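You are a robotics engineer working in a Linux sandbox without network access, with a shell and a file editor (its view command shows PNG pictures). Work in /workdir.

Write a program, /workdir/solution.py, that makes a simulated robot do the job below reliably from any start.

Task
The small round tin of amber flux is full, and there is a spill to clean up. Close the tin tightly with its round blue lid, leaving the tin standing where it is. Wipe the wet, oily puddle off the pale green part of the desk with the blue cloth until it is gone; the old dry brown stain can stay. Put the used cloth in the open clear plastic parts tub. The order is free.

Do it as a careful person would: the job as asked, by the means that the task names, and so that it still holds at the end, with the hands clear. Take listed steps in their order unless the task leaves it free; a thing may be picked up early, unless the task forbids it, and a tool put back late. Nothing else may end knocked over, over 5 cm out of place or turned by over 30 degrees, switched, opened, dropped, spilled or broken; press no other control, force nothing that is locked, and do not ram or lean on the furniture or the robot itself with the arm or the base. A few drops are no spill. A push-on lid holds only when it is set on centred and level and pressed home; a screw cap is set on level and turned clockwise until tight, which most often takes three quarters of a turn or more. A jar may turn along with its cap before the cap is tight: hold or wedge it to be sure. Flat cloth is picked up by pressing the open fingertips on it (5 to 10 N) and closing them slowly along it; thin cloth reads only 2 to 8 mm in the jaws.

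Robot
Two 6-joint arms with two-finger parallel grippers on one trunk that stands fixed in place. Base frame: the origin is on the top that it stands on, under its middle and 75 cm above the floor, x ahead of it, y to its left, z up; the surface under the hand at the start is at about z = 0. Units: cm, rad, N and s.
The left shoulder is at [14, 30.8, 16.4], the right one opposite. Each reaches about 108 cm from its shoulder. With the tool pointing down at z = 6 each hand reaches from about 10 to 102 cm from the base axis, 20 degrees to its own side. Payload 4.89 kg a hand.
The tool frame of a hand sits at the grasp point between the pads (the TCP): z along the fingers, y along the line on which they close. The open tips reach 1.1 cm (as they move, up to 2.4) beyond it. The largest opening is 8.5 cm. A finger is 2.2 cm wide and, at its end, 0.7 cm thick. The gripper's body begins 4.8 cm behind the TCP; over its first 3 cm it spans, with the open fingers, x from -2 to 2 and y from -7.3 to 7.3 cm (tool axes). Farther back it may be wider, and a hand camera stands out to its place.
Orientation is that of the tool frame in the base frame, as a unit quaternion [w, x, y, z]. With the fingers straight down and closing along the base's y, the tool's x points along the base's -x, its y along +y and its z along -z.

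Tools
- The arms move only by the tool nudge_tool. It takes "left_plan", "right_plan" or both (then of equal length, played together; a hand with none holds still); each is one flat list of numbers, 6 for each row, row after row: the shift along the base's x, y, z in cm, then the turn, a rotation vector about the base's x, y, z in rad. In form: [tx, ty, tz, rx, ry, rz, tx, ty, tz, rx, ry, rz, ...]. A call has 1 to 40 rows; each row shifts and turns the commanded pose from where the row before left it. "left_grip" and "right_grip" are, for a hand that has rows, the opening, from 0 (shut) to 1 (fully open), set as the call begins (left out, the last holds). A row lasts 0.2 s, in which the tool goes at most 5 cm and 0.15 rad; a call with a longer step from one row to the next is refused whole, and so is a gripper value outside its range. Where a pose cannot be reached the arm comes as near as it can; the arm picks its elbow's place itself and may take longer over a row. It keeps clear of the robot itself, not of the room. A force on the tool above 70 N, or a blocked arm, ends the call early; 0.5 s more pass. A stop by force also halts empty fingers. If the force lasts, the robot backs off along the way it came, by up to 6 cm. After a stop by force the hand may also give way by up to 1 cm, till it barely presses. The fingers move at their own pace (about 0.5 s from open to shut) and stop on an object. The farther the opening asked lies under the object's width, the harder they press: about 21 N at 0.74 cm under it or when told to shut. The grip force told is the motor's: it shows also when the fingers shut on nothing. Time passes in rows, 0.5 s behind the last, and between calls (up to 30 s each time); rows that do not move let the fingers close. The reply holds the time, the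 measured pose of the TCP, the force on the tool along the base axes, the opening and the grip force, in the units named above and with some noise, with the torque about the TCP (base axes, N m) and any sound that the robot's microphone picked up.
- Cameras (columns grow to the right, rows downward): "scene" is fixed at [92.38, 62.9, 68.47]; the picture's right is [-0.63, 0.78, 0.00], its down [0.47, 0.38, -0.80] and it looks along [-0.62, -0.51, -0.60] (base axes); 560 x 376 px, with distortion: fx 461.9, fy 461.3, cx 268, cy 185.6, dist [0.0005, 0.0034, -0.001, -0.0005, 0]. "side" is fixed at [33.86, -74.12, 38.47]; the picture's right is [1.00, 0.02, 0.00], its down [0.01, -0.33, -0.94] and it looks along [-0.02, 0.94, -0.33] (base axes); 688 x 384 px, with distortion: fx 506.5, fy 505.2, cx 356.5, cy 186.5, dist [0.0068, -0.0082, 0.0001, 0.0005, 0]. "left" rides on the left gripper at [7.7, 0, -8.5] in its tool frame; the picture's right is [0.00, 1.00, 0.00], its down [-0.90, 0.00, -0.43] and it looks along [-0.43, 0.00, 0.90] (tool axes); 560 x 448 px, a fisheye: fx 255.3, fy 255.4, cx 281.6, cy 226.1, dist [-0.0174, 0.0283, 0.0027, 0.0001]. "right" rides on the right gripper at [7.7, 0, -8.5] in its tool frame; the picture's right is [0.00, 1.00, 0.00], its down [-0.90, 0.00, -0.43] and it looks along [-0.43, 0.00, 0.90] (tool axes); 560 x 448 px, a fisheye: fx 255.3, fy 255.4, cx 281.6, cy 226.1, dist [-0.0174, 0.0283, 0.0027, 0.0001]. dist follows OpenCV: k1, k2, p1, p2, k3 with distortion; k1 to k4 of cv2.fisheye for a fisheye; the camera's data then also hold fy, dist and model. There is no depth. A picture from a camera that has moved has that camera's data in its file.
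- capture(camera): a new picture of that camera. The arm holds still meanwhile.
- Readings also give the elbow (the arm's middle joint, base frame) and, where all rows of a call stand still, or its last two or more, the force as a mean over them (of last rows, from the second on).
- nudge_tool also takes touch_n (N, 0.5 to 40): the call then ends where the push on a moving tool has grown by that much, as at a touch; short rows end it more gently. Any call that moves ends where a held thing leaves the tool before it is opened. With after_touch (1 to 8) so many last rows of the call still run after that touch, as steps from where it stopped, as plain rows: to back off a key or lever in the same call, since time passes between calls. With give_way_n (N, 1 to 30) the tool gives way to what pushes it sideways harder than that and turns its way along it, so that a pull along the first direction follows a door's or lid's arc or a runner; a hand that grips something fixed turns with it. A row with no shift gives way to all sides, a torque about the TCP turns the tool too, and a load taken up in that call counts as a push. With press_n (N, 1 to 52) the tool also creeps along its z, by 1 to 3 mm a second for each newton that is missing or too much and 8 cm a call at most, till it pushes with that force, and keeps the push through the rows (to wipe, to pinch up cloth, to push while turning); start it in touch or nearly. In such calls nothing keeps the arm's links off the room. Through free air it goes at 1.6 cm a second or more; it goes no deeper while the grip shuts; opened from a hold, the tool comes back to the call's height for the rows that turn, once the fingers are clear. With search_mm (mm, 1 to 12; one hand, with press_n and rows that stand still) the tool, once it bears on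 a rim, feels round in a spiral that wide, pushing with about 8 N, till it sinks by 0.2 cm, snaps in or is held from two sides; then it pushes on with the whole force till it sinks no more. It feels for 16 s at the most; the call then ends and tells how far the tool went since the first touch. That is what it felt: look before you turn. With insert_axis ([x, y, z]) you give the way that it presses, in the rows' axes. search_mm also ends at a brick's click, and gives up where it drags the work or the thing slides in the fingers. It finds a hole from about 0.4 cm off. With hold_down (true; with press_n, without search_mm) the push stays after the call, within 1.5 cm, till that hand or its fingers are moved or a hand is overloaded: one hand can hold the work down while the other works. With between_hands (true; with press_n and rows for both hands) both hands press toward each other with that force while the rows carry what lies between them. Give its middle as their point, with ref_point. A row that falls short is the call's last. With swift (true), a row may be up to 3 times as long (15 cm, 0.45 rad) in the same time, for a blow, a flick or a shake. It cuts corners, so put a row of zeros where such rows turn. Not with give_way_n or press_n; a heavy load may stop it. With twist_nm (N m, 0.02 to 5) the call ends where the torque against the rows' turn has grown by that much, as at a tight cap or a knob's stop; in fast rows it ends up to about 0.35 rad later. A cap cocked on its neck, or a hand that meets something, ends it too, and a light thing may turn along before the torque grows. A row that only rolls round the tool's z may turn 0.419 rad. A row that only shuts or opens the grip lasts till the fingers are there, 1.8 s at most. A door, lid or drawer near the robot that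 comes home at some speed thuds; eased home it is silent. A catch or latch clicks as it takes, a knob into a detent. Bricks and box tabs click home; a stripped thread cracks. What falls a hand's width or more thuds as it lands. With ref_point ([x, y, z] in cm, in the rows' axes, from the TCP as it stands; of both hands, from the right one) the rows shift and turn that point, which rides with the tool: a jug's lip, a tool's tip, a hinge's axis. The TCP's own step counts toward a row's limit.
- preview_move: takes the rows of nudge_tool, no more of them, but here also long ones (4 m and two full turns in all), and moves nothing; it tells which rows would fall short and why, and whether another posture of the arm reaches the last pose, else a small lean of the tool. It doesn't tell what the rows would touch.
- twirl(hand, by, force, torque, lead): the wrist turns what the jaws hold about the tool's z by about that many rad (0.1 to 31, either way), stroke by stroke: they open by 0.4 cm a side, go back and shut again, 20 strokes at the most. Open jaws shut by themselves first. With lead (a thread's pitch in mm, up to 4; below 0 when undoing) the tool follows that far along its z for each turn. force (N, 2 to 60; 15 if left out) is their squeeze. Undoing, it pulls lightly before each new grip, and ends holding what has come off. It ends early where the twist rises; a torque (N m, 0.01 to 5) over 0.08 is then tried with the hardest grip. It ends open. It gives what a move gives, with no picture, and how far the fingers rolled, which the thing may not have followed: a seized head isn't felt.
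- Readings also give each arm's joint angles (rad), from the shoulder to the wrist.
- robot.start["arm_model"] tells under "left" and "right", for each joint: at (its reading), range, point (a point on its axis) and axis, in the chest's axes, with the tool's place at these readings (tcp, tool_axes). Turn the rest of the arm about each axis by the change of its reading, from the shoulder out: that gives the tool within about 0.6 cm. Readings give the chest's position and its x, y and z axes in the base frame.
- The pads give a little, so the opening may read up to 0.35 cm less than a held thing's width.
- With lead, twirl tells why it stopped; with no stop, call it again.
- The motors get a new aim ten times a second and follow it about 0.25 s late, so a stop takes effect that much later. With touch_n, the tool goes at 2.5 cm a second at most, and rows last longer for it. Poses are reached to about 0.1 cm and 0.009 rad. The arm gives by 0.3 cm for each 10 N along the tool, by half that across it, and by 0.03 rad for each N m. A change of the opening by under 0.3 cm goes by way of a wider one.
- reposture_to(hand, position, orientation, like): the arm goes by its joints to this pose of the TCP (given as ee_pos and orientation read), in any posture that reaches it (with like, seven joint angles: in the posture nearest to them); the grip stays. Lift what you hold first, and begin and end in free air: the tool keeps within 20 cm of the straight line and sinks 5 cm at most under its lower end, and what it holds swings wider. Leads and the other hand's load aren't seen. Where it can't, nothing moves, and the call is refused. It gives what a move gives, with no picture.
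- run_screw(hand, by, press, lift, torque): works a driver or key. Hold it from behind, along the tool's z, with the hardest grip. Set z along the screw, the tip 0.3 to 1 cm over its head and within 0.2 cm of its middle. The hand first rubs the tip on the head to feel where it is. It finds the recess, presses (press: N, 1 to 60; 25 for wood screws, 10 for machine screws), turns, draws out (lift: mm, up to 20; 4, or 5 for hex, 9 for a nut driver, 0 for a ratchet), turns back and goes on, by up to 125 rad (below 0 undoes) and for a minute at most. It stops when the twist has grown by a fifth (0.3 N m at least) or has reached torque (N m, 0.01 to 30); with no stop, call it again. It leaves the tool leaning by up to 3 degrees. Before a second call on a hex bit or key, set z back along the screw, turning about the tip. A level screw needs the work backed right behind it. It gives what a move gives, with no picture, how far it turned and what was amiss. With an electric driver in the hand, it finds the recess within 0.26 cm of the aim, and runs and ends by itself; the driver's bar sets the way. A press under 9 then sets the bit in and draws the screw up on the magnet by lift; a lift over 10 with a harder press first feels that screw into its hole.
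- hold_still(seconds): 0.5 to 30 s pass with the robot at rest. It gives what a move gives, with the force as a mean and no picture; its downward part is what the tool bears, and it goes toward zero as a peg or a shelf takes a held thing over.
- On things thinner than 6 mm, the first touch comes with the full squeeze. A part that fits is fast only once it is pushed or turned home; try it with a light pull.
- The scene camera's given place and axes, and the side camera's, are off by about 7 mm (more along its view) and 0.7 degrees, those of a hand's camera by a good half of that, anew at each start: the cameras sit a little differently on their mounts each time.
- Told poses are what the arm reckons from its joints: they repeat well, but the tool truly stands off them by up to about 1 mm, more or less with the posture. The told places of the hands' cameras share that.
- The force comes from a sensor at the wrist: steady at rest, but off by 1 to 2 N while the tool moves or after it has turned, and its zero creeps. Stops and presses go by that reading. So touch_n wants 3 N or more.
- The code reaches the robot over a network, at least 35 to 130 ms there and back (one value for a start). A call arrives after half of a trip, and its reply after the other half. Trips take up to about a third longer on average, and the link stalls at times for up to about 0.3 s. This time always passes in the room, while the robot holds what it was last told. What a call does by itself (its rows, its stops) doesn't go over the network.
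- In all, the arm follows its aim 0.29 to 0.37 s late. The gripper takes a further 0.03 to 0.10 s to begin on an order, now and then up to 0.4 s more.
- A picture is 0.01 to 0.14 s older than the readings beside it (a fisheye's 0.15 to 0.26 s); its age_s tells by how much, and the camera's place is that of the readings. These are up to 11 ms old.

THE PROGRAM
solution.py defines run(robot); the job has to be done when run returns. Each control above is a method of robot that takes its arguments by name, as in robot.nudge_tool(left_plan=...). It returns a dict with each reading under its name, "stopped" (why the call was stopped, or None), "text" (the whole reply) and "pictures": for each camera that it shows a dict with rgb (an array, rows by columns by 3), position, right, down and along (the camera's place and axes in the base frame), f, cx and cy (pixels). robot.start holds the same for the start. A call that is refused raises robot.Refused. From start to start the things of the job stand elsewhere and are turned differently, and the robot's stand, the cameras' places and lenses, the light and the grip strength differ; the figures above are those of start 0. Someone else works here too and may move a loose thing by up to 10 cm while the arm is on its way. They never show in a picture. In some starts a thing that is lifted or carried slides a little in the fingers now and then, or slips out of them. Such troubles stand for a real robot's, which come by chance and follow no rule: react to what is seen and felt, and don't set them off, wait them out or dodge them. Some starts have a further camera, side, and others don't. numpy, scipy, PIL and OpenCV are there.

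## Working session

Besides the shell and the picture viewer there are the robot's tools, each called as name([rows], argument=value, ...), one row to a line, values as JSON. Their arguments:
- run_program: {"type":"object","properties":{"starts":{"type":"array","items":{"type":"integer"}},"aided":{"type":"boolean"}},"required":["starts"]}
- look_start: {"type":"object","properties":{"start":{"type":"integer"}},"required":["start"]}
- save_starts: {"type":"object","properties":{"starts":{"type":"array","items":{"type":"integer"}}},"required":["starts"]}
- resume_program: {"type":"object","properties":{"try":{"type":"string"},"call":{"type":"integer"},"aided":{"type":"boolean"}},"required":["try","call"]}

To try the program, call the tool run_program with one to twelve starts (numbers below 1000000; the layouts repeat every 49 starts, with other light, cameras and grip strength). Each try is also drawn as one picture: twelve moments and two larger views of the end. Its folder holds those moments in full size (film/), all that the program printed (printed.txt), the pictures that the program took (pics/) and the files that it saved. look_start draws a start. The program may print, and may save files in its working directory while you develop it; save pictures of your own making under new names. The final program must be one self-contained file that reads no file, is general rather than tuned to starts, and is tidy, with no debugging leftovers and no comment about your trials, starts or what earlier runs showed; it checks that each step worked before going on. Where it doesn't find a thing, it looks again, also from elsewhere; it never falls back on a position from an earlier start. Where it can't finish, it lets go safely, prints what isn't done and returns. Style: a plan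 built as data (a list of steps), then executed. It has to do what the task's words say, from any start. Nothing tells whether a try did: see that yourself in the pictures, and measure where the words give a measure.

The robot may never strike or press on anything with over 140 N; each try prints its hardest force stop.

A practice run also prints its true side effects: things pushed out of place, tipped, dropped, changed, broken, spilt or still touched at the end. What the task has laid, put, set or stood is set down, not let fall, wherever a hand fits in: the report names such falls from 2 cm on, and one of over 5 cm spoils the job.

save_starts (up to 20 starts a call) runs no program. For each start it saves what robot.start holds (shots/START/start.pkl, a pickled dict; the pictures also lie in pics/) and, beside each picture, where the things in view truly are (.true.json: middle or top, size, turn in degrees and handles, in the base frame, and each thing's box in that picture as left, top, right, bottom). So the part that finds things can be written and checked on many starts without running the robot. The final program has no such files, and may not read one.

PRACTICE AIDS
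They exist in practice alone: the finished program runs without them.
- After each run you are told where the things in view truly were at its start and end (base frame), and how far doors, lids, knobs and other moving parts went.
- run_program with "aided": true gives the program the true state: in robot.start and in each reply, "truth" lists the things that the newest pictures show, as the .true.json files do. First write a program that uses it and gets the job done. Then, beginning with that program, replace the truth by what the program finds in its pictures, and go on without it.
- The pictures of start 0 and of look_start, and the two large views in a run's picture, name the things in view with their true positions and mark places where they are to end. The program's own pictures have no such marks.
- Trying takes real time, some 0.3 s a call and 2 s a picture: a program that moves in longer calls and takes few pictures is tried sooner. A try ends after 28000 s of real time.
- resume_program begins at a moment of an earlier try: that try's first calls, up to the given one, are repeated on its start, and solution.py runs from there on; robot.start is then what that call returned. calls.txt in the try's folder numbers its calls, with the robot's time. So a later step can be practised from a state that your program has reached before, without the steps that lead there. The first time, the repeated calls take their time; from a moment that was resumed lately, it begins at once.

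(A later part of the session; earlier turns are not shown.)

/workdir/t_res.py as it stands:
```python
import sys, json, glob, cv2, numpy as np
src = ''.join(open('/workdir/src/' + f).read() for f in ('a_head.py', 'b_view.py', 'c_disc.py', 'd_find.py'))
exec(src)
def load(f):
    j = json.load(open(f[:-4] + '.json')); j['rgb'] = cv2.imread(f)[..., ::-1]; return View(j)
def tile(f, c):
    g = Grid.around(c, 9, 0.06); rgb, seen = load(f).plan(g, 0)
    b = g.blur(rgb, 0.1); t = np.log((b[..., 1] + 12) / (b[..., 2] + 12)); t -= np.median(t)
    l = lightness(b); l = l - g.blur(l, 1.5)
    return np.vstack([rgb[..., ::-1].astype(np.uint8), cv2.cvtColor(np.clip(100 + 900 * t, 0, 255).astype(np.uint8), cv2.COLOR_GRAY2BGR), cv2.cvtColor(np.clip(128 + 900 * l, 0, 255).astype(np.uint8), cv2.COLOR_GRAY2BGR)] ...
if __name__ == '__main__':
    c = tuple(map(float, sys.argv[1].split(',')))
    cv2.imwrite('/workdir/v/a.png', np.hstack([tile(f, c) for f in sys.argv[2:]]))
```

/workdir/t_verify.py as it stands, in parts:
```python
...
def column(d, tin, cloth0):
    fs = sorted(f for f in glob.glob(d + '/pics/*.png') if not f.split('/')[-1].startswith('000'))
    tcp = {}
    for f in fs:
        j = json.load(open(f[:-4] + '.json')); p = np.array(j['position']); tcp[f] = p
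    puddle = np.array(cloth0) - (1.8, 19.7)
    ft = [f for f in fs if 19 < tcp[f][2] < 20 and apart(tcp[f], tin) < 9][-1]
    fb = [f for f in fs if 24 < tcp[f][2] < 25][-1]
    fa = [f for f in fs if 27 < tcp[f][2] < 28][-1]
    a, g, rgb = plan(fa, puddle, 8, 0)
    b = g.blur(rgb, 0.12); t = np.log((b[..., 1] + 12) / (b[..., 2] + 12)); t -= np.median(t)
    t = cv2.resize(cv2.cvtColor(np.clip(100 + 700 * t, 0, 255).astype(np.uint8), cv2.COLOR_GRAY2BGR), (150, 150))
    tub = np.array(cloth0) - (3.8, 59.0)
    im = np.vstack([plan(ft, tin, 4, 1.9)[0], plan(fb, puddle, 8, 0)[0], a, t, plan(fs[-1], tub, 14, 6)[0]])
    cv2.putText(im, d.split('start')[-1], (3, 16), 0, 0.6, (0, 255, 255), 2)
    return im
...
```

run_program(starts=[87,79,168,84,56,65], aided=true)

```text
start 87: the program ran to its end; ended at 353 s after 139 calls; force stops 0; side effects: none; picture: runs/032_start87/film.png
truly, at the start (base frame, cm): flux tin middle [59.1, 32.5, 0.9], turned -154.0 degrees; microfibre cloth middle [50.7, 50.2, 0.3], its own corners [[61.8, 40.2, 0.3], [61.0, 60.6, 0.3], [40.4, 59.8, 0.3], [41.2, 39.4, 0.4]], 100% lying open; clear parts tub top [46.8, -8.9, 1.6], turned 125.0 degrees; soldering iron button middle [35.4, 3.2, 4.4], slid to -0.0 (shut 0.0, open 0.1); black pen middle [50.7, 9.0, 0.8], turned 55.0 degrees; cordless soldering iron middle [35.4, 5.0, 3.4], turned 90.0 degrees; pink plastic hook middle [46.4, 1.2, 0.7], turned -120.0 degrees; pink pull tab middle [45.3, -4.8, 1.8], turned -144.0 degrees; clear parts tub middle [46.9, -8.8, 4.1], turned 125.0 degrees; white power bank middle [57.9, 11.5, 1.3], turned 34.0 degrees; spare slide switch middle [52.8, -5.2, 2.0], turned 33.0 degrees; soldering iron stand middle [35.4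, 2.2, 2.0], turned 90.0 degrees; patterned trimmer body middle [46.6, -9.1, 2.7], turned -169.0 degrees; precision screwdriver middle [55.8, -4.4, 0.9], turned 61.0 degrees; flux tin lid middle [50.0, 20.0, 0.3], turned 90.0 degrees; cell charger plug middle [27.5, 57.7, 5.6], turned 0.0 degrees
truly, at the end (base frame, cm): flux tin middle [59.1, 32.1, 0.9], turned -145.0 degrees; microfibre cloth middle [46.3, -9.4, 4.9], its own corners [[51.9, -9.4, 1.8], [48.2, -6.8, 1.9], [41.1, -9.1, 2.0], [44.1, -13.9, 5.0]], 37% lying open; clear parts tub top [46.9, -8.9, 1.6], turned 125.0 degrees; clear parts tub middle [46.9, -8.9, 4.1], turned 125.0 degrees; patterned trimmer body middle [46.6, -9.1, 2.7], turned -169.0 degrees; spare slide switch middle [52.8, -5.2, 2.0], turned 33.0 degrees; black trimmer stand middle [45.5, -14.4, 3.1], turned 125.0 degrees; pink pull tab middle [45.3, -4.8, 1.8], turned -144.0 degrees; precision screwdriver middle [55.8, -4.4, 0.9], turned 61.0 degrees; wire nippers handle middle [46.4, -14.1, 0.8], turned to 0.0 degrees (shut -10.0, open 0.0); trimmer power button middle [57.9, -15.1, 1.0], slid to -0.0 (shut 0.0, open 0.1); trimmer cover middle [59.4, -12.6, 1.0], turned 57.0 degrees; wire nippers middle [43.9, -14.0, 0.9], turned 116.0 degrees; pink plastic hook middle [46.4, 1.2, 0.7], turned -120.0 degrees; wooden pry stick middle [43.9, -19.9, 1.2], turned 54.0 degrees; trimmer housing middle [54.3, -22.1, 1.0], turned 100.0 degrees
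truly, parts that move: soldering iron button slides from 0 (shut) to 1 (open) mm: -0 at the start, -0 to -0 on the way, -0 at the end; vise wing screw turns from 5160 (shut) to -2160 (open) degrees: -0 at the start, -0 to -0 on the way, -0 at the end; vise jaw slides from -9 (shut) to 22 (open) mm: -0 at the start, -0 to -0 on the way, -0 at the end; curved tweezers leg turns from 0 (shut) to 3 (open) degrees: -0 at the start, -0 to -0 on the way, -0 at the end; purple tweezers leg turns from 0 (shut) to 9 (open) degrees: -0 at the start, -0 to -0 on the way, -0 at the end; cell charger spring contact slides from -1 (shut) to 2 (open) mm: -0.6 at the start, -0.6 to -0.6 on the way, -0.6 at the end; charger button slides from 0 (shut) to 1 (open) mm: -0 at the start, -0 to -0 on the way, -0 at the end; power bank button slides from 0 (shut) to 1 (open) mm: -0 at the start, -0 to -0 on the way, -0 at the end
done: close the tin
check_desk: some of the puddle is left
done: wipe up the puddle
done: put the cloth in the tub

start 79: the program ran to its end; ended at 263 s after 116 calls; force stops 0; side effects: none; picture: runs/032_start79/film.png
truly, at the start (base frame, cm): flux tin middle [40.1, 28.7, 0.9], turned 77.0 degrees; microfibre cloth middle [50.7, 45.2, 0.3], its own corners [[61.8, 35.2, 0.3], [61.0, 55.6, 0.3], [40.4, 54.8, 0.3], [41.2, 34.4, 0.4]], 100% lying open; clear parts tub top [46.8, -13.9, 1.6], turned 125.0 degrees; cell charger plug middle [27.5, 52.7, 5.6], turned 0.0 degrees; cell charger cord middle [28.4, 43.5, 0.7]; cell charger spring contact middle [33.7, 31.2, 3.0], slid to -0.06 (shut -0.1, open 0.2); soldering iron button middle [35.4, -1.8, 4.4], slid to -0.0 (shut 0.0, open 0.1); charger button middle [30.8, 32.0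, 2.5], slid to -0.0 (shut 0.0, open 0.1); cordless soldering iron middle [35.4, 0.0, 3.4], turned 90.0 degrees; black pen middle [50.7, 4.0, 0.8], turned 55.0 degrees; pink plastic hook middle [46.4, -3.8, 0.7], turned -120.0 degrees; clear parts tub middle [46.9, -13.8, 4.1], turned 125.0 degrees; pink pull tab middle [45.3, -9.8, 1.8], turned -144.0 degrees; spare slide switch middle [52.8, -10.2, 2.0], turned 33.0 degrees; patterned trimmer body middle [46.6, -14.1, 2.7], turned -169.0 degrees; white power bank middle [57.9, 6.5, 1.3], turned 34.0 degrees
truly, at the end (base frame, cm): flux tin middle [40.1, 28.2, 0.9], turned 65.0 degrees; microfibre cloth middle [47.3, -14.7, 4.9], its own corners [[52.8, -12.8, 1.9], [48.4, -8.5, 2.2], [42.4, -11.1, 2.2], [45.0, -16.9, 2.9]], 35% lying open; clear parts tub top [46.9, -13.9, 1.6], turned 125.0 degrees; clear parts tub middle [46.9, -13.9, 4.1], turned 125.0 degrees; patterned trimmer body middle [46.6, -14.1, 2.7], turned -169.0 degrees; spare slide switch middle [52.8, -10.2, 2.0], turned 33.0 degrees; black trimmer stand middle [45.5, -19.5, 3.1], turned 124.0 degrees; pink pull tab middle [45.3, -9.8, 1.8], turned -144.0 degrees; precision screwdriver middle [55.8, -9.4, 0.9], turned 61.0 degrees; wire nippers handle middle [46.4, -19.1, 0.8], turned to 0.0 degrees (shut -10.0, open 0.0); trimmer power button middle [57.9, -20.1, 1.0], slid to -0.0 (shut 0.0, open 0.1); trimmer cover middle [59.4, -17.6, 1.0], turned 57.0 degrees; wire nippers middle [43.9, -19.0, 0.9], turned 116.0 degrees; pink plastic hook middle [46.4, -3.8, 0.7], turned -120.0 degrees; wooden pry stick middle [43.9, -24.9, 1.2], turned 54.0 degrees; trimmer housing middle [54.3, -27.1, 1.0], turned 100.0 degrees
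truly, parts that move: cell charger spring contact slides from -1 (shut) to 2 (open) mm: -0.6 at the start, -0.6 to -0.6 on the way, -0.6 at the end; soldering iron button slides from 0 (shut) to 1 (open) mm: -0 at the start, -0 to -0 on the way, -0 at the end; charger button slides from 0 (shut) to 1 (open) mm: -0 at the start, -0 to -0 on the way, -0 at the end; vise wing screw turns from 5160 (shut) to -2160 (open) degrees: -0 at the start, -0 to -0 on the way, -0 at the end; vise jaw slides from -9 (shut) to 22 (open) mm: -0 at the start, -0 to -0 on the way, -0 at the end; circuit board spring contact slides from -1 (shut) to 2 (open) mm: -0.3 at the start, -0.3 to -0.3 on the way, -0.3 at the end; curved tweezers leg turns from 0 (shut) to 3 (open) degrees: -0 at the start, -0 to -0 on the way, -0 at the end; wire nippers handle turns from -10 (shut) to 0 (open) degrees: 0 at the start, 0 to 0 on the way, 0 at the end
done: close the tin
done: wipe up the puddle
done: put the cloth in the tub

start 168: the program ran to its end; ended at 261 s after 116 calls; force stops 0; side effects: none; picture: runs/032_start168/film.png
truly, at the start (base frame, cm): flux tin middle [35.2, 22.9, 0.9], turned 4.0 degrees; microfibre cloth middle [45.7, 40.2, 0.3], its own corners [[56.8, 30.2, 0.3], [56.0, 50.6, 0.3], [35.4, 49.8, 0.3], [36.2, 29.4, 0.4]], 100% lying open; clear parts tub top [41.8, -18.9, 1.6], turned 125.0 degrees; black plastic cap middle [56.7, -8.7, 0.9], turned 45.0 degrees; white power bank middle [52.9, 1.5, 1.3], turned 34.0 degrees; precision screwdriver middle [50.8, -14.4, 0.9], turned 61.0 degrees; spare slide switch middle [47.8, -15.2, 2.0], turned 33.0 degrees; black pen middle [45.7, -1.0, 0.8], turned 55.0 degrees; clear parts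 tub middle [41.9, -18.8, 4.1], turned 125.0 degrees; pink plastic hook middle [41.4, -8.8, 0.7], turned -120.0 degrees; pink pull tab middle [40.3, -14.8, 1.8], turned -144.0 degrees; trimmer cover middle [54.4, -22.6, 1.0], turned 57.0 degrees; patterned trimmer body middle [41.6, -19.1, 2.7], turned -169.0 degrees; flux tin lid middle [45.0, 10.0, 0.3], turned 90.0 degrees; soldering iron button middle [30.4, -6.8, 4.4], slid to -0.0 (shut 0.0, open 0.1); black trimmer stand middle [40.5, -24.4, 3.1], turned 125.0 degrees
truly, at the end (base frame, cm): flux tin middle [35.8, 22.8, 0.9], turned 4.0 degrees; microfibre cloth middle [41.6, -19.5, 4.9], its own corners [[46.6, -20.4, 2.5], [44.0, -11.3, 2.0], [37.0, -16.6, 3.9], [40.7, -20.9, 3.7]], 33% lying open; clear parts tub top [41.9, -18.9, 1.6], turned 125.0 degrees; clear parts tub middle [41.9, -18.9, 4.1], turned 125.0 degrees; patterned trimmer body middle [41.6, -19.1, 2.7], turned -169.0 degrees; spare slide switch middle [47.8, -15.2, 2.0], turned 33.0 degrees; black trimmer stand middle [40.5, -24.5, 3.1], turned 125.0 degrees; pink pull tab middle [40.3, -14.8, 1.8], turned -144.0 degrees; precision screwdriver middle [50.8, -14.4, 0.9], turned 61.0 degrees; wire nippers handle middle [41.4, -24.1, 0.8], turned to 0.0 degrees (shut -10.0, open 0.0); trimmer cover middle [54.4, -22.6, 1.0], turned 57.0 degrees; wire nippers middle [38.9, -24.0, 0.9], turned 116.0 degrees; pink plastic hook middle [41.4, -8.8, 0.7], turned -120.0 degrees; wooden pry stick middle [38.9, -29.9, 1.2], turned 54.0 degrees; trimmer housing middle [49.3, -32.1, 1.0], turned 100.0 degrees; black plastic cap middle [56.7, -8.7, 0.9], turned 45.0 degrees
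truly, parts that move: soldering iron button slides from 0 (shut) to 1 (open) mm: -0 at the start, -0 to -0 on the way, -0 at the end; vise wing screw turns from 5160 (shut) to -2160 (open) degrees: -0 at the start, -0 to -0 on the way, -0 at the end; curved tweezers leg turns from 0 (shut) to 3 (open) degrees: -0 at the start, -0 to -0 on the way, -0 at the end; vise jaw slides from -9 (shut) to 22 (open) mm: -0 at the start, -0 to -0 on the way, -0 at the end; cell charger spring contact slides from -1 (shut) to 2 (open) mm: -0.6 at the start, -0.6 to -0.6 on the way, -0.6 at the end; charger button slides from 0 (shut) to 1 (open) mm: -0 at the start, -0 to -0 on the way, -0 at the end; trimmer power button slides from 0 (shut) to 1 (open) mm: -0 at the start, -0 to -0 on the way, -0 at the end; wire nippers handle turns from -10 (shut) to 0 (open) degrees: 0 at the start, 0 to 0 on the way, 0 at the end
done: close the tin
done: wipe up the puddle
done: put the cloth in the tub

start 84: the program ran to its end; ended at 482 s after 280 calls; force stops 0; side effects: none; picture: runs/032_start84/film.png
truly, at the start (base frame, cm): flux tin middle [35.5, 13.7, 0.9], turned 93.0 degrees; microfibre cloth middle [45.7, 40.2, 0.3], its own corners [[56.8, 30.2, 0.3], [56.0, 50.6, 0.3], [35.4, 49.8, 0.3], [36.2, 29.4, 0.4]], 100% lying open; clear parts tub top [41.8, -18.9, 1.6], turned 125.0 degrees; black plastic cap middle [56.7, -8.7, 0.9], turned 45.0 degrees; white power bank middle [52.9, 1.5, 1.3], turned 34.0 degrees; precision screwdriver middle [50.8, -14.4, 0.9], turned 61.0 degrees; spare slide switch middle [47.8, -15.2, 2.0], turned 33.0 degrees; black pen middle [45.7, -1.0, 0.8], turned 55.0 degrees; pink plastic hook middle [41.4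, -8.8, 0.7], turned -120.0 degrees; clear parts tub middle [41.9, -18.8, 4.1], turned 125.0 degrees; pink pull tab middle [40.3, -14.8, 1.8], turned -144.0 degrees; patterned trimmer body middle [41.6, -19.1, 2.7], turned -169.0 degrees; trimmer cover middle [54.4, -22.6, 1.0], turned 57.0 degrees; flux tin lid middle [45.0, 10.0, 0.3], turned 90.0 degrees; trimmer power button middle [52.9, -25.1, 1.0], slid to -0.0 (shut 0.0, open 0.1); soldering iron button middle [30.4, -6.8, 4.4], slid to -0.0 (shut 0.0, open 0.1)
truly, at the end (base frame, cm): flux tin middle [36.3, 13.8, 0.9], turned 93.0 degrees; microfibre cloth middle [41.8, -18.7, 4.9], its own corners [[50.1, -18.0, 1.9], [43.7, -11.7, 2.0], [36.5, -16.3, 1.9], [39.7, -21.2, 3.7]], 33% lying open; clear parts tub top [41.8, -18.8, 1.6], turned 125.0 degrees; clear parts tub middle [41.8, -18.8, 4.1], turned 125.0 degrees; patterned trimmer body middle [41.6, -19.1, 2.7], turned -169.0 degrees; spare slide switch middle [47.8, -15.1, 2.0], turned 33.0 degrees; black trimmer stand middle [40.5, -24.4, 3.1], turned 125.0 degrees; pink pull tab middle [40.3, -14.8, 1.8], turned -144.0 degrees; precision screwdriver middle [50.8, -14.4, 0.9], turned 61.0 degrees; wire nippers handle middle [41.4, -24.1, 0.8], turned to 0.0 degrees (shut -10.0, open 0.0); trimmer cover middle [54.4, -22.6, 1.0], turned 57.0 degrees; wire nippers middle [38.9, -24.0, 0.9], turned 116.0 degrees; pink plastic hook middle [41.4, -8.8, 0.7], turned -120.0 degrees; wooden pry stick middle [38.9, -29.9, 1.2], turned 54.0 degrees; trimmer housing middle [49.3, -32.1, 1.0], turned 100.0 degrees; black plastic cap middle [56.7, -8.7, 0.9], turned 45.0 degrees
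truly, parts that move: trimmer power button slides from 0 (shut) to 1 (open) mm: -0 at the start, -0 to -0 on the way, -0 at the end; soldering iron button slides from 0 (shut) to 1 (open) mm: -0 at the start, -0 to -0 on the way, -0 at the end; vise wing screw turns from 5160 (shut) to -2160 (open) degrees: -0 at the start, -0 to -0 on the way, -0 at the end; curved tweezers leg turns from 0 (shut) to 3 (open) degrees: -0 at the start, -0 to -0 on the way, -0 at the end; vise jaw slides from -9 (shut) to 22 (open) mm: -0 at the start, -0 to -0 on the way, -0 at the end; cell charger spring contact slides from -1 (shut) to 2 (open) mm: -0.6 at the start, -0.6 to -0.6 on the way, -0.6 at the end; charger button slides from 0 (shut) to 1 (open) mm: -0 at the start, -0 to -0 on the way, -0 at the end; slide switch knob slides from 0 (shut) to 3 (open) mm: -0 at the start, -0 to -0 on the way, -0 at the end
carry_lid: the lid slipped out of the fingers
lower_lid: the lid slipped out of the fingers
settle_lid: the lid slipped out of the fingers
done: close the tin
done: wipe up the puddle
done: put the cloth in the tub

start 56: the program ran to its end; ended at 355 s after 139 calls; force stops 0; side effects: none; picture: runs/032_start56/film.png
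truly, at the start (base frame, cm): flux tin middle [54.2, 19.2, 0.9], turned -88.0 degrees; microfibre cloth middle [45.7, 40.2, 0.3], its own corners [[56.8, 30.2, 0.3], [56.0, 50.6, 0.3], [35.4, 49.8, 0.3], [36.2, 29.4, 0.4]], 100% lying open; clear parts tub top [41.8, -18.9, 1.6], turned 125.0 degrees; black plastic cap middle [56.7, -8.7, 0.9], turned 45.0 degrees; precision screwdriver middle [50.8, -14.4, 0.9], turned 61.0 degrees; spare slide switch middle [47.8, -15.2, 2.0], turned 33.0 degrees; white power bank middle [52.9, 1.5, 1.3], turned 34.0 degrees; black pen middle [45.7, -1.0, 0.8], turned 55.0 degrees; clear parts tub middle [41.9, -18.8, 4.1], turned 125.0 degrees; pink plastic hook middle [41.4, -8.8, 0.7], turned -120.0 degrees; pink pull tab middle [40.3, -14.8, 1.8], turned -144.0 degrees; trimmer cover middle [54.4, -22.6, 1.0], turned 57.0 degrees; patterned trimmer body middle [41.6, -19.1, 2.7], turned -169.0 degrees; trimmer power button middle [52.9, -25.1, 1.0], slid to -0.0 (shut 0.0, open 0.1); flux tin lid middle [45.0, 10.0, 0.3], turned 90.0 degrees; black trimmer stand middle [40.5, -24.4, 3.1], turned 125.0 degrees
truly, at the end (base frame, cm): flux tin middle [54.1, 18.6, 0.9], turned -83.0 degrees; microfibre cloth middle [42.1, -18.6, 5.2], its own corners [[47.6, -19.4, 3.5], [43.6, -11.3, 1.9], [37.1, -15.9, 1.9], [38.2, -21.6, 1.8]], 29% lying open; clear parts tub top [41.8, -18.9, 1.6], turned 125.0 degrees; clear parts tub middle [41.8, -18.9, 4.1], turned 125.0 degrees; patterned trimmer body middle [41.6, -19.1, 2.7], turned -169.0 degrees; spare slide switch middle [47.8, -15.2, 2.0], turned 33.0 degrees; black trimmer stand middle [40.5, -24.4, 3.1], turned 125.0 degrees; pink pull tab middle [40.3, -14.8, 1.8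], turned -144.0 degrees; precision screwdriver middle [50.8, -14.4, 0.9], turned 61.0 degrees; wire nippers handle middle [41.4, -24.1, 0.8], turned to 0.0 degrees (shut -10.0, open 0.0); trimmer power button middle [52.9, -25.1, 1.0], slid to -0.0 (shut 0.0, open 0.1); trimmer cover middle [54.4, -22.6, 1.0], turned 57.0 degrees; wire nippers middle [38.9, -24.0, 0.9], turned 116.0 degrees; pink plastic hook middle [41.4, -8.8, 0.7], turned -120.0 degrees; wooden pry stick middle [38.9, -29.9, 1.2], turned 54.0 degrees; trimmer housing middle [49.3, -32.1, 1.0], turned 100.0 degrees
truly, parts that move: trimmer power button slides from 0 (shut) to 1 (open) mm: -0 at the start, -0 to -0 on the way, -0 at the end; circuit board spring contact slides from -1 (shut) to 2 (open) mm: -0.3 at the start, -0.3 to -0.3 on the way, -0.3 at the end; vise wing screw turns from 5160 (shut) to -2160 (open) degrees: -0 at the start, -0 to -0 on the way, -0 at the end; curved tweezers leg turns from 0 (shut) to 3 (open) degrees: -0 at the start, -0 to -0 on the way, -0 at the end; vise jaw slides from -9 (shut) to 22 (open) mm: -0 at the start, -0 to -0 on the way, -0 at the end; soldering iron button slides from 0 (shut) to 1 (open) mm: -0 at the start, -0 to -0 on the way, -0 at the end; cell charger spring contact slides from -1 (shut) to 2 (open) mm: -0.6 at the start, -0.6 to -0.6 on the way, -0.6 at the end; charger button slides from 0 (shut) to 1 (open) mm: -0 at the start, -0 to -0 on the way, -0 at the end
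done: close the tin
check_desk: some of the puddle is left
done: wipe up the puddle
done: put the cloth in the tub

start 65: the program ran to its end; ended at 253 s after 115 calls; force stops 0; side effects: none; picture: runs/032_start65/film.png
truly, at the start (base frame, cm): flux tin middle [35.6, 18.4, 0.9], turned 29.0 degrees; microfibre cloth middle [45.7, 45.2, 0.3], its own corners [[56.8, 35.2, 0.3], [56.0, 55.6, 0.3], [35.4, 54.8, 0.3], [36.2, 34.4, 0.4]], 100% lying open; clear parts tub top [41.8, -13.9, 1.6], turned 125.0 degrees; black pen middle [45.7, 4.0, 0.8], turned 55.0 degrees; white power bank middle [52.9, 6.5, 1.3], turned 34.0 degrees; spare slide switch middle [47.8, -10.2, 2.0], turned 33.0 degrees; pink plastic hook middle [41.4, -3.8, 0.7], turned -120.0 degrees; black plastic cap middle [56.7, -3.7, 0.9], turned 45.0 degrees; precision screwdriver middle [50.8, -9.4, 0.9], turned 61.0 degrees; pink pull tab middle [40.3, -9.8, 1.8], turned -144.0 degrees; soldering iron button middle [30.4, -1.8, 4.4], slid to -0.0 (shut 0.0, open 0.1); clear parts tub middle [41.9, -13.8, 4.1], turned 125.0 degrees; cordless soldering iron middle [30.4, 0.0, 3.4], turned 90.0 degrees; patterned trimmer body middle [41.6, -14.1, 2.7], turned -169.0 degrees; flux tin lid middle [45.0, 15.0, 0.3], turned 90.0 degrees; soldering iron stand middle [30.4, -2.8, 2.0], turned 90.0 degrees
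truly, at the end (base frame, cm): flux tin middle [36.3, 18.4, 0.9], turned 29.0 degrees; microfibre cloth middle [41.8, -13.7, 4.6], its own corners [[45.2, -15.3, 3.1], [47.3, -7.4, 2.0], [36.1, -16.3, 2.9], [39.4, -16.7, 2.7]], 36% lying open; clear parts tub top [41.8, -13.8, 1.6], turned 125.0 degrees; clear parts tub middle [41.8, -13.8, 4.1], turned 125.0 degrees; patterned trimmer body middle [41.6, -14.1, 2.7], turned -169.0 degrees; spare slide switch middle [47.8, -10.2, 2.0], turned 33.0 degrees; black trimmer stand middle [40.5, -19.4, 3.1], turned 125.0 degrees; pink pull tab middle [40.3, -9.8, 1.8], turned -144.0 degrees; precision screwdriver middle [50.8, -9.4, 0.9], turned 61.0 degrees; wire nippers handle middle [41.4, -19.1, 0.8], turned to 0.0 degrees (shut -10.0, open 0.0); trimmer power button middle [52.9, -20.1, 1.0], slid to -0.0 (shut 0.0, open 0.1); trimmer cover middle [54.4, -17.6, 1.0], turned 57.0 degrees; wire nippers middle [38.9, -19.0, 0.9], turned 116.0 degrees; pink plastic hook middle [41.4, -3.8, 0.7], turned -120.0 degrees; wooden pry stick middle [38.9, -24.9, 1.2], turned 54.0 degrees; trimmer housing middle [49.3, -27.1, 1.0], turned 100.0 degrees
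truly, parts that move: soldering iron button slides from 0 (shut) to 1 (open) mm: -0 at the start, -0 to -0 on the way, -0 at the end; vise wing screw turns from 5160 (shut) to -2160 (open) degrees: -0 at the start, -0 to -0 on the way, -0 at the end; vise jaw slides from -9 (shut) to 22 (open) mm: -0 at the start, -0 to -0 on the way, -0 at the end; curved tweezers leg turns from 0 (shut) to 3 (open) degrees: -0 at the start, -0 to -0 on the way, -0 at the end; trimmer power button slides from 0 (shut) to 1 (open) mm: -0 at the start, -0 to -0 on the way, -0 at the end; cell charger spring contact slides from -1 (shut) to 2 (open) mm: -0.6 at the start, -0.6 to -0.6 on the way, -0.6 at the end; charger button slides from 0 (shut) to 1 (open) mm: -0 at the start, -0 to -0 on the way, -0 at the end; power bank button slides from 0 (shut) to 1 (open) mm: -0 at the start, -0 to -0 on the way, -0 at the end
done: close the tin
done: wipe up the puddle
done: put the cloth in the tub
```

```bash
cd /workdir; for d in runs/032_*; do echo "## $(basename $d)"; awk '/== wipe/{c++} /== find_tub/{c=-99} c>=1' $d/log.txt | grep "TRUE flux tin \[\|puddles_in\|== wipe" | sed 's/  */ /g' | tr '\n' ';'; echo; grep "TRUE flux tin lid" $d/log.txt | tail -1; done; cat > t_left.py <<'EOF'
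import sys, glob
from t_res import *
cols = []
for k, c in (a.split(':') for a in sys.argv[2:]):
    c = np.array(tuple(map(float, c.split(',')))) - (1.8, 19.7)
    for f in sorted(glob.glob(f'runs/{sys.argv[1]}_start{k}/pics/*_left.png')):
        if 27 < json.load(open(f[:-4] + '.json'))['position'][2] < 28 and not f.split('/')[-1].startswith('000'):
            im = cv2.resize(tile(f, c), (190, 570), interpolation=cv2.INTER_AREA); cv2.putText(im, k, (3, 16), 0, 0.6, (0, 0, 255), 2); cols.append(im)
cv2.imwrite('v/a.png', np.hstack(cols))
EOF
python3 t_left.py 032 87:50.7,50.2 79:50.7,45.2 168:45.7,40.2 84:45.7,40.2 56:45.7,40.2 65:45.7,45.2
```

```text
## 032_start168
== wipe; puddles_in [];
      TRUE flux tin lid [35.8, 22.8, 1.6] 0
## 032_start56
== wipe; TRUE flux tin [53.7, 18.9, 0.9] 0 -85.0; puddles_in [(array([47.89, 17.74]), 1.48)];== wipe; TRUE flux tin [54.1, 18.6, 0.9] 0 -83.0; puddles_in [];
      TRUE flux tin lid [54.1, 18.6, 1.6] 0
## 032_start65
== wipe; puddles_in [];
      TRUE flux tin lid [36.3, 18.4, 1.6] 0
## 032_start79
== wipe; TRUE flux tin [40.1, 28.2, 0.9] 0 65.0; puddles_in [];
      TRUE flux tin lid [40.1, 28.2, 1.6] 0
## 032_start84
== wipe; puddles_in [];
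      TRUE flux tin lid [36.3, 13.8, 1.6] 0
## 032_start87
== wipe; TRUE flux tin [58.7, 32.4, 0.9] 0 -152.0; TRUE flux tin [58.7, 32.3, 0.9] 0 -152.0; puddles_in [(array([52.88, 27.54]), 1.96)];== wipe; TRUE flux tin [59.1, 32.1, 0.9] 0 -146.0; TRUE flux tin [59.1, 32.1, 0.9] 0 -145.0; puddles_in [];
      TRUE flux tin lid [59.1, 32.1, 1.6] 0
```

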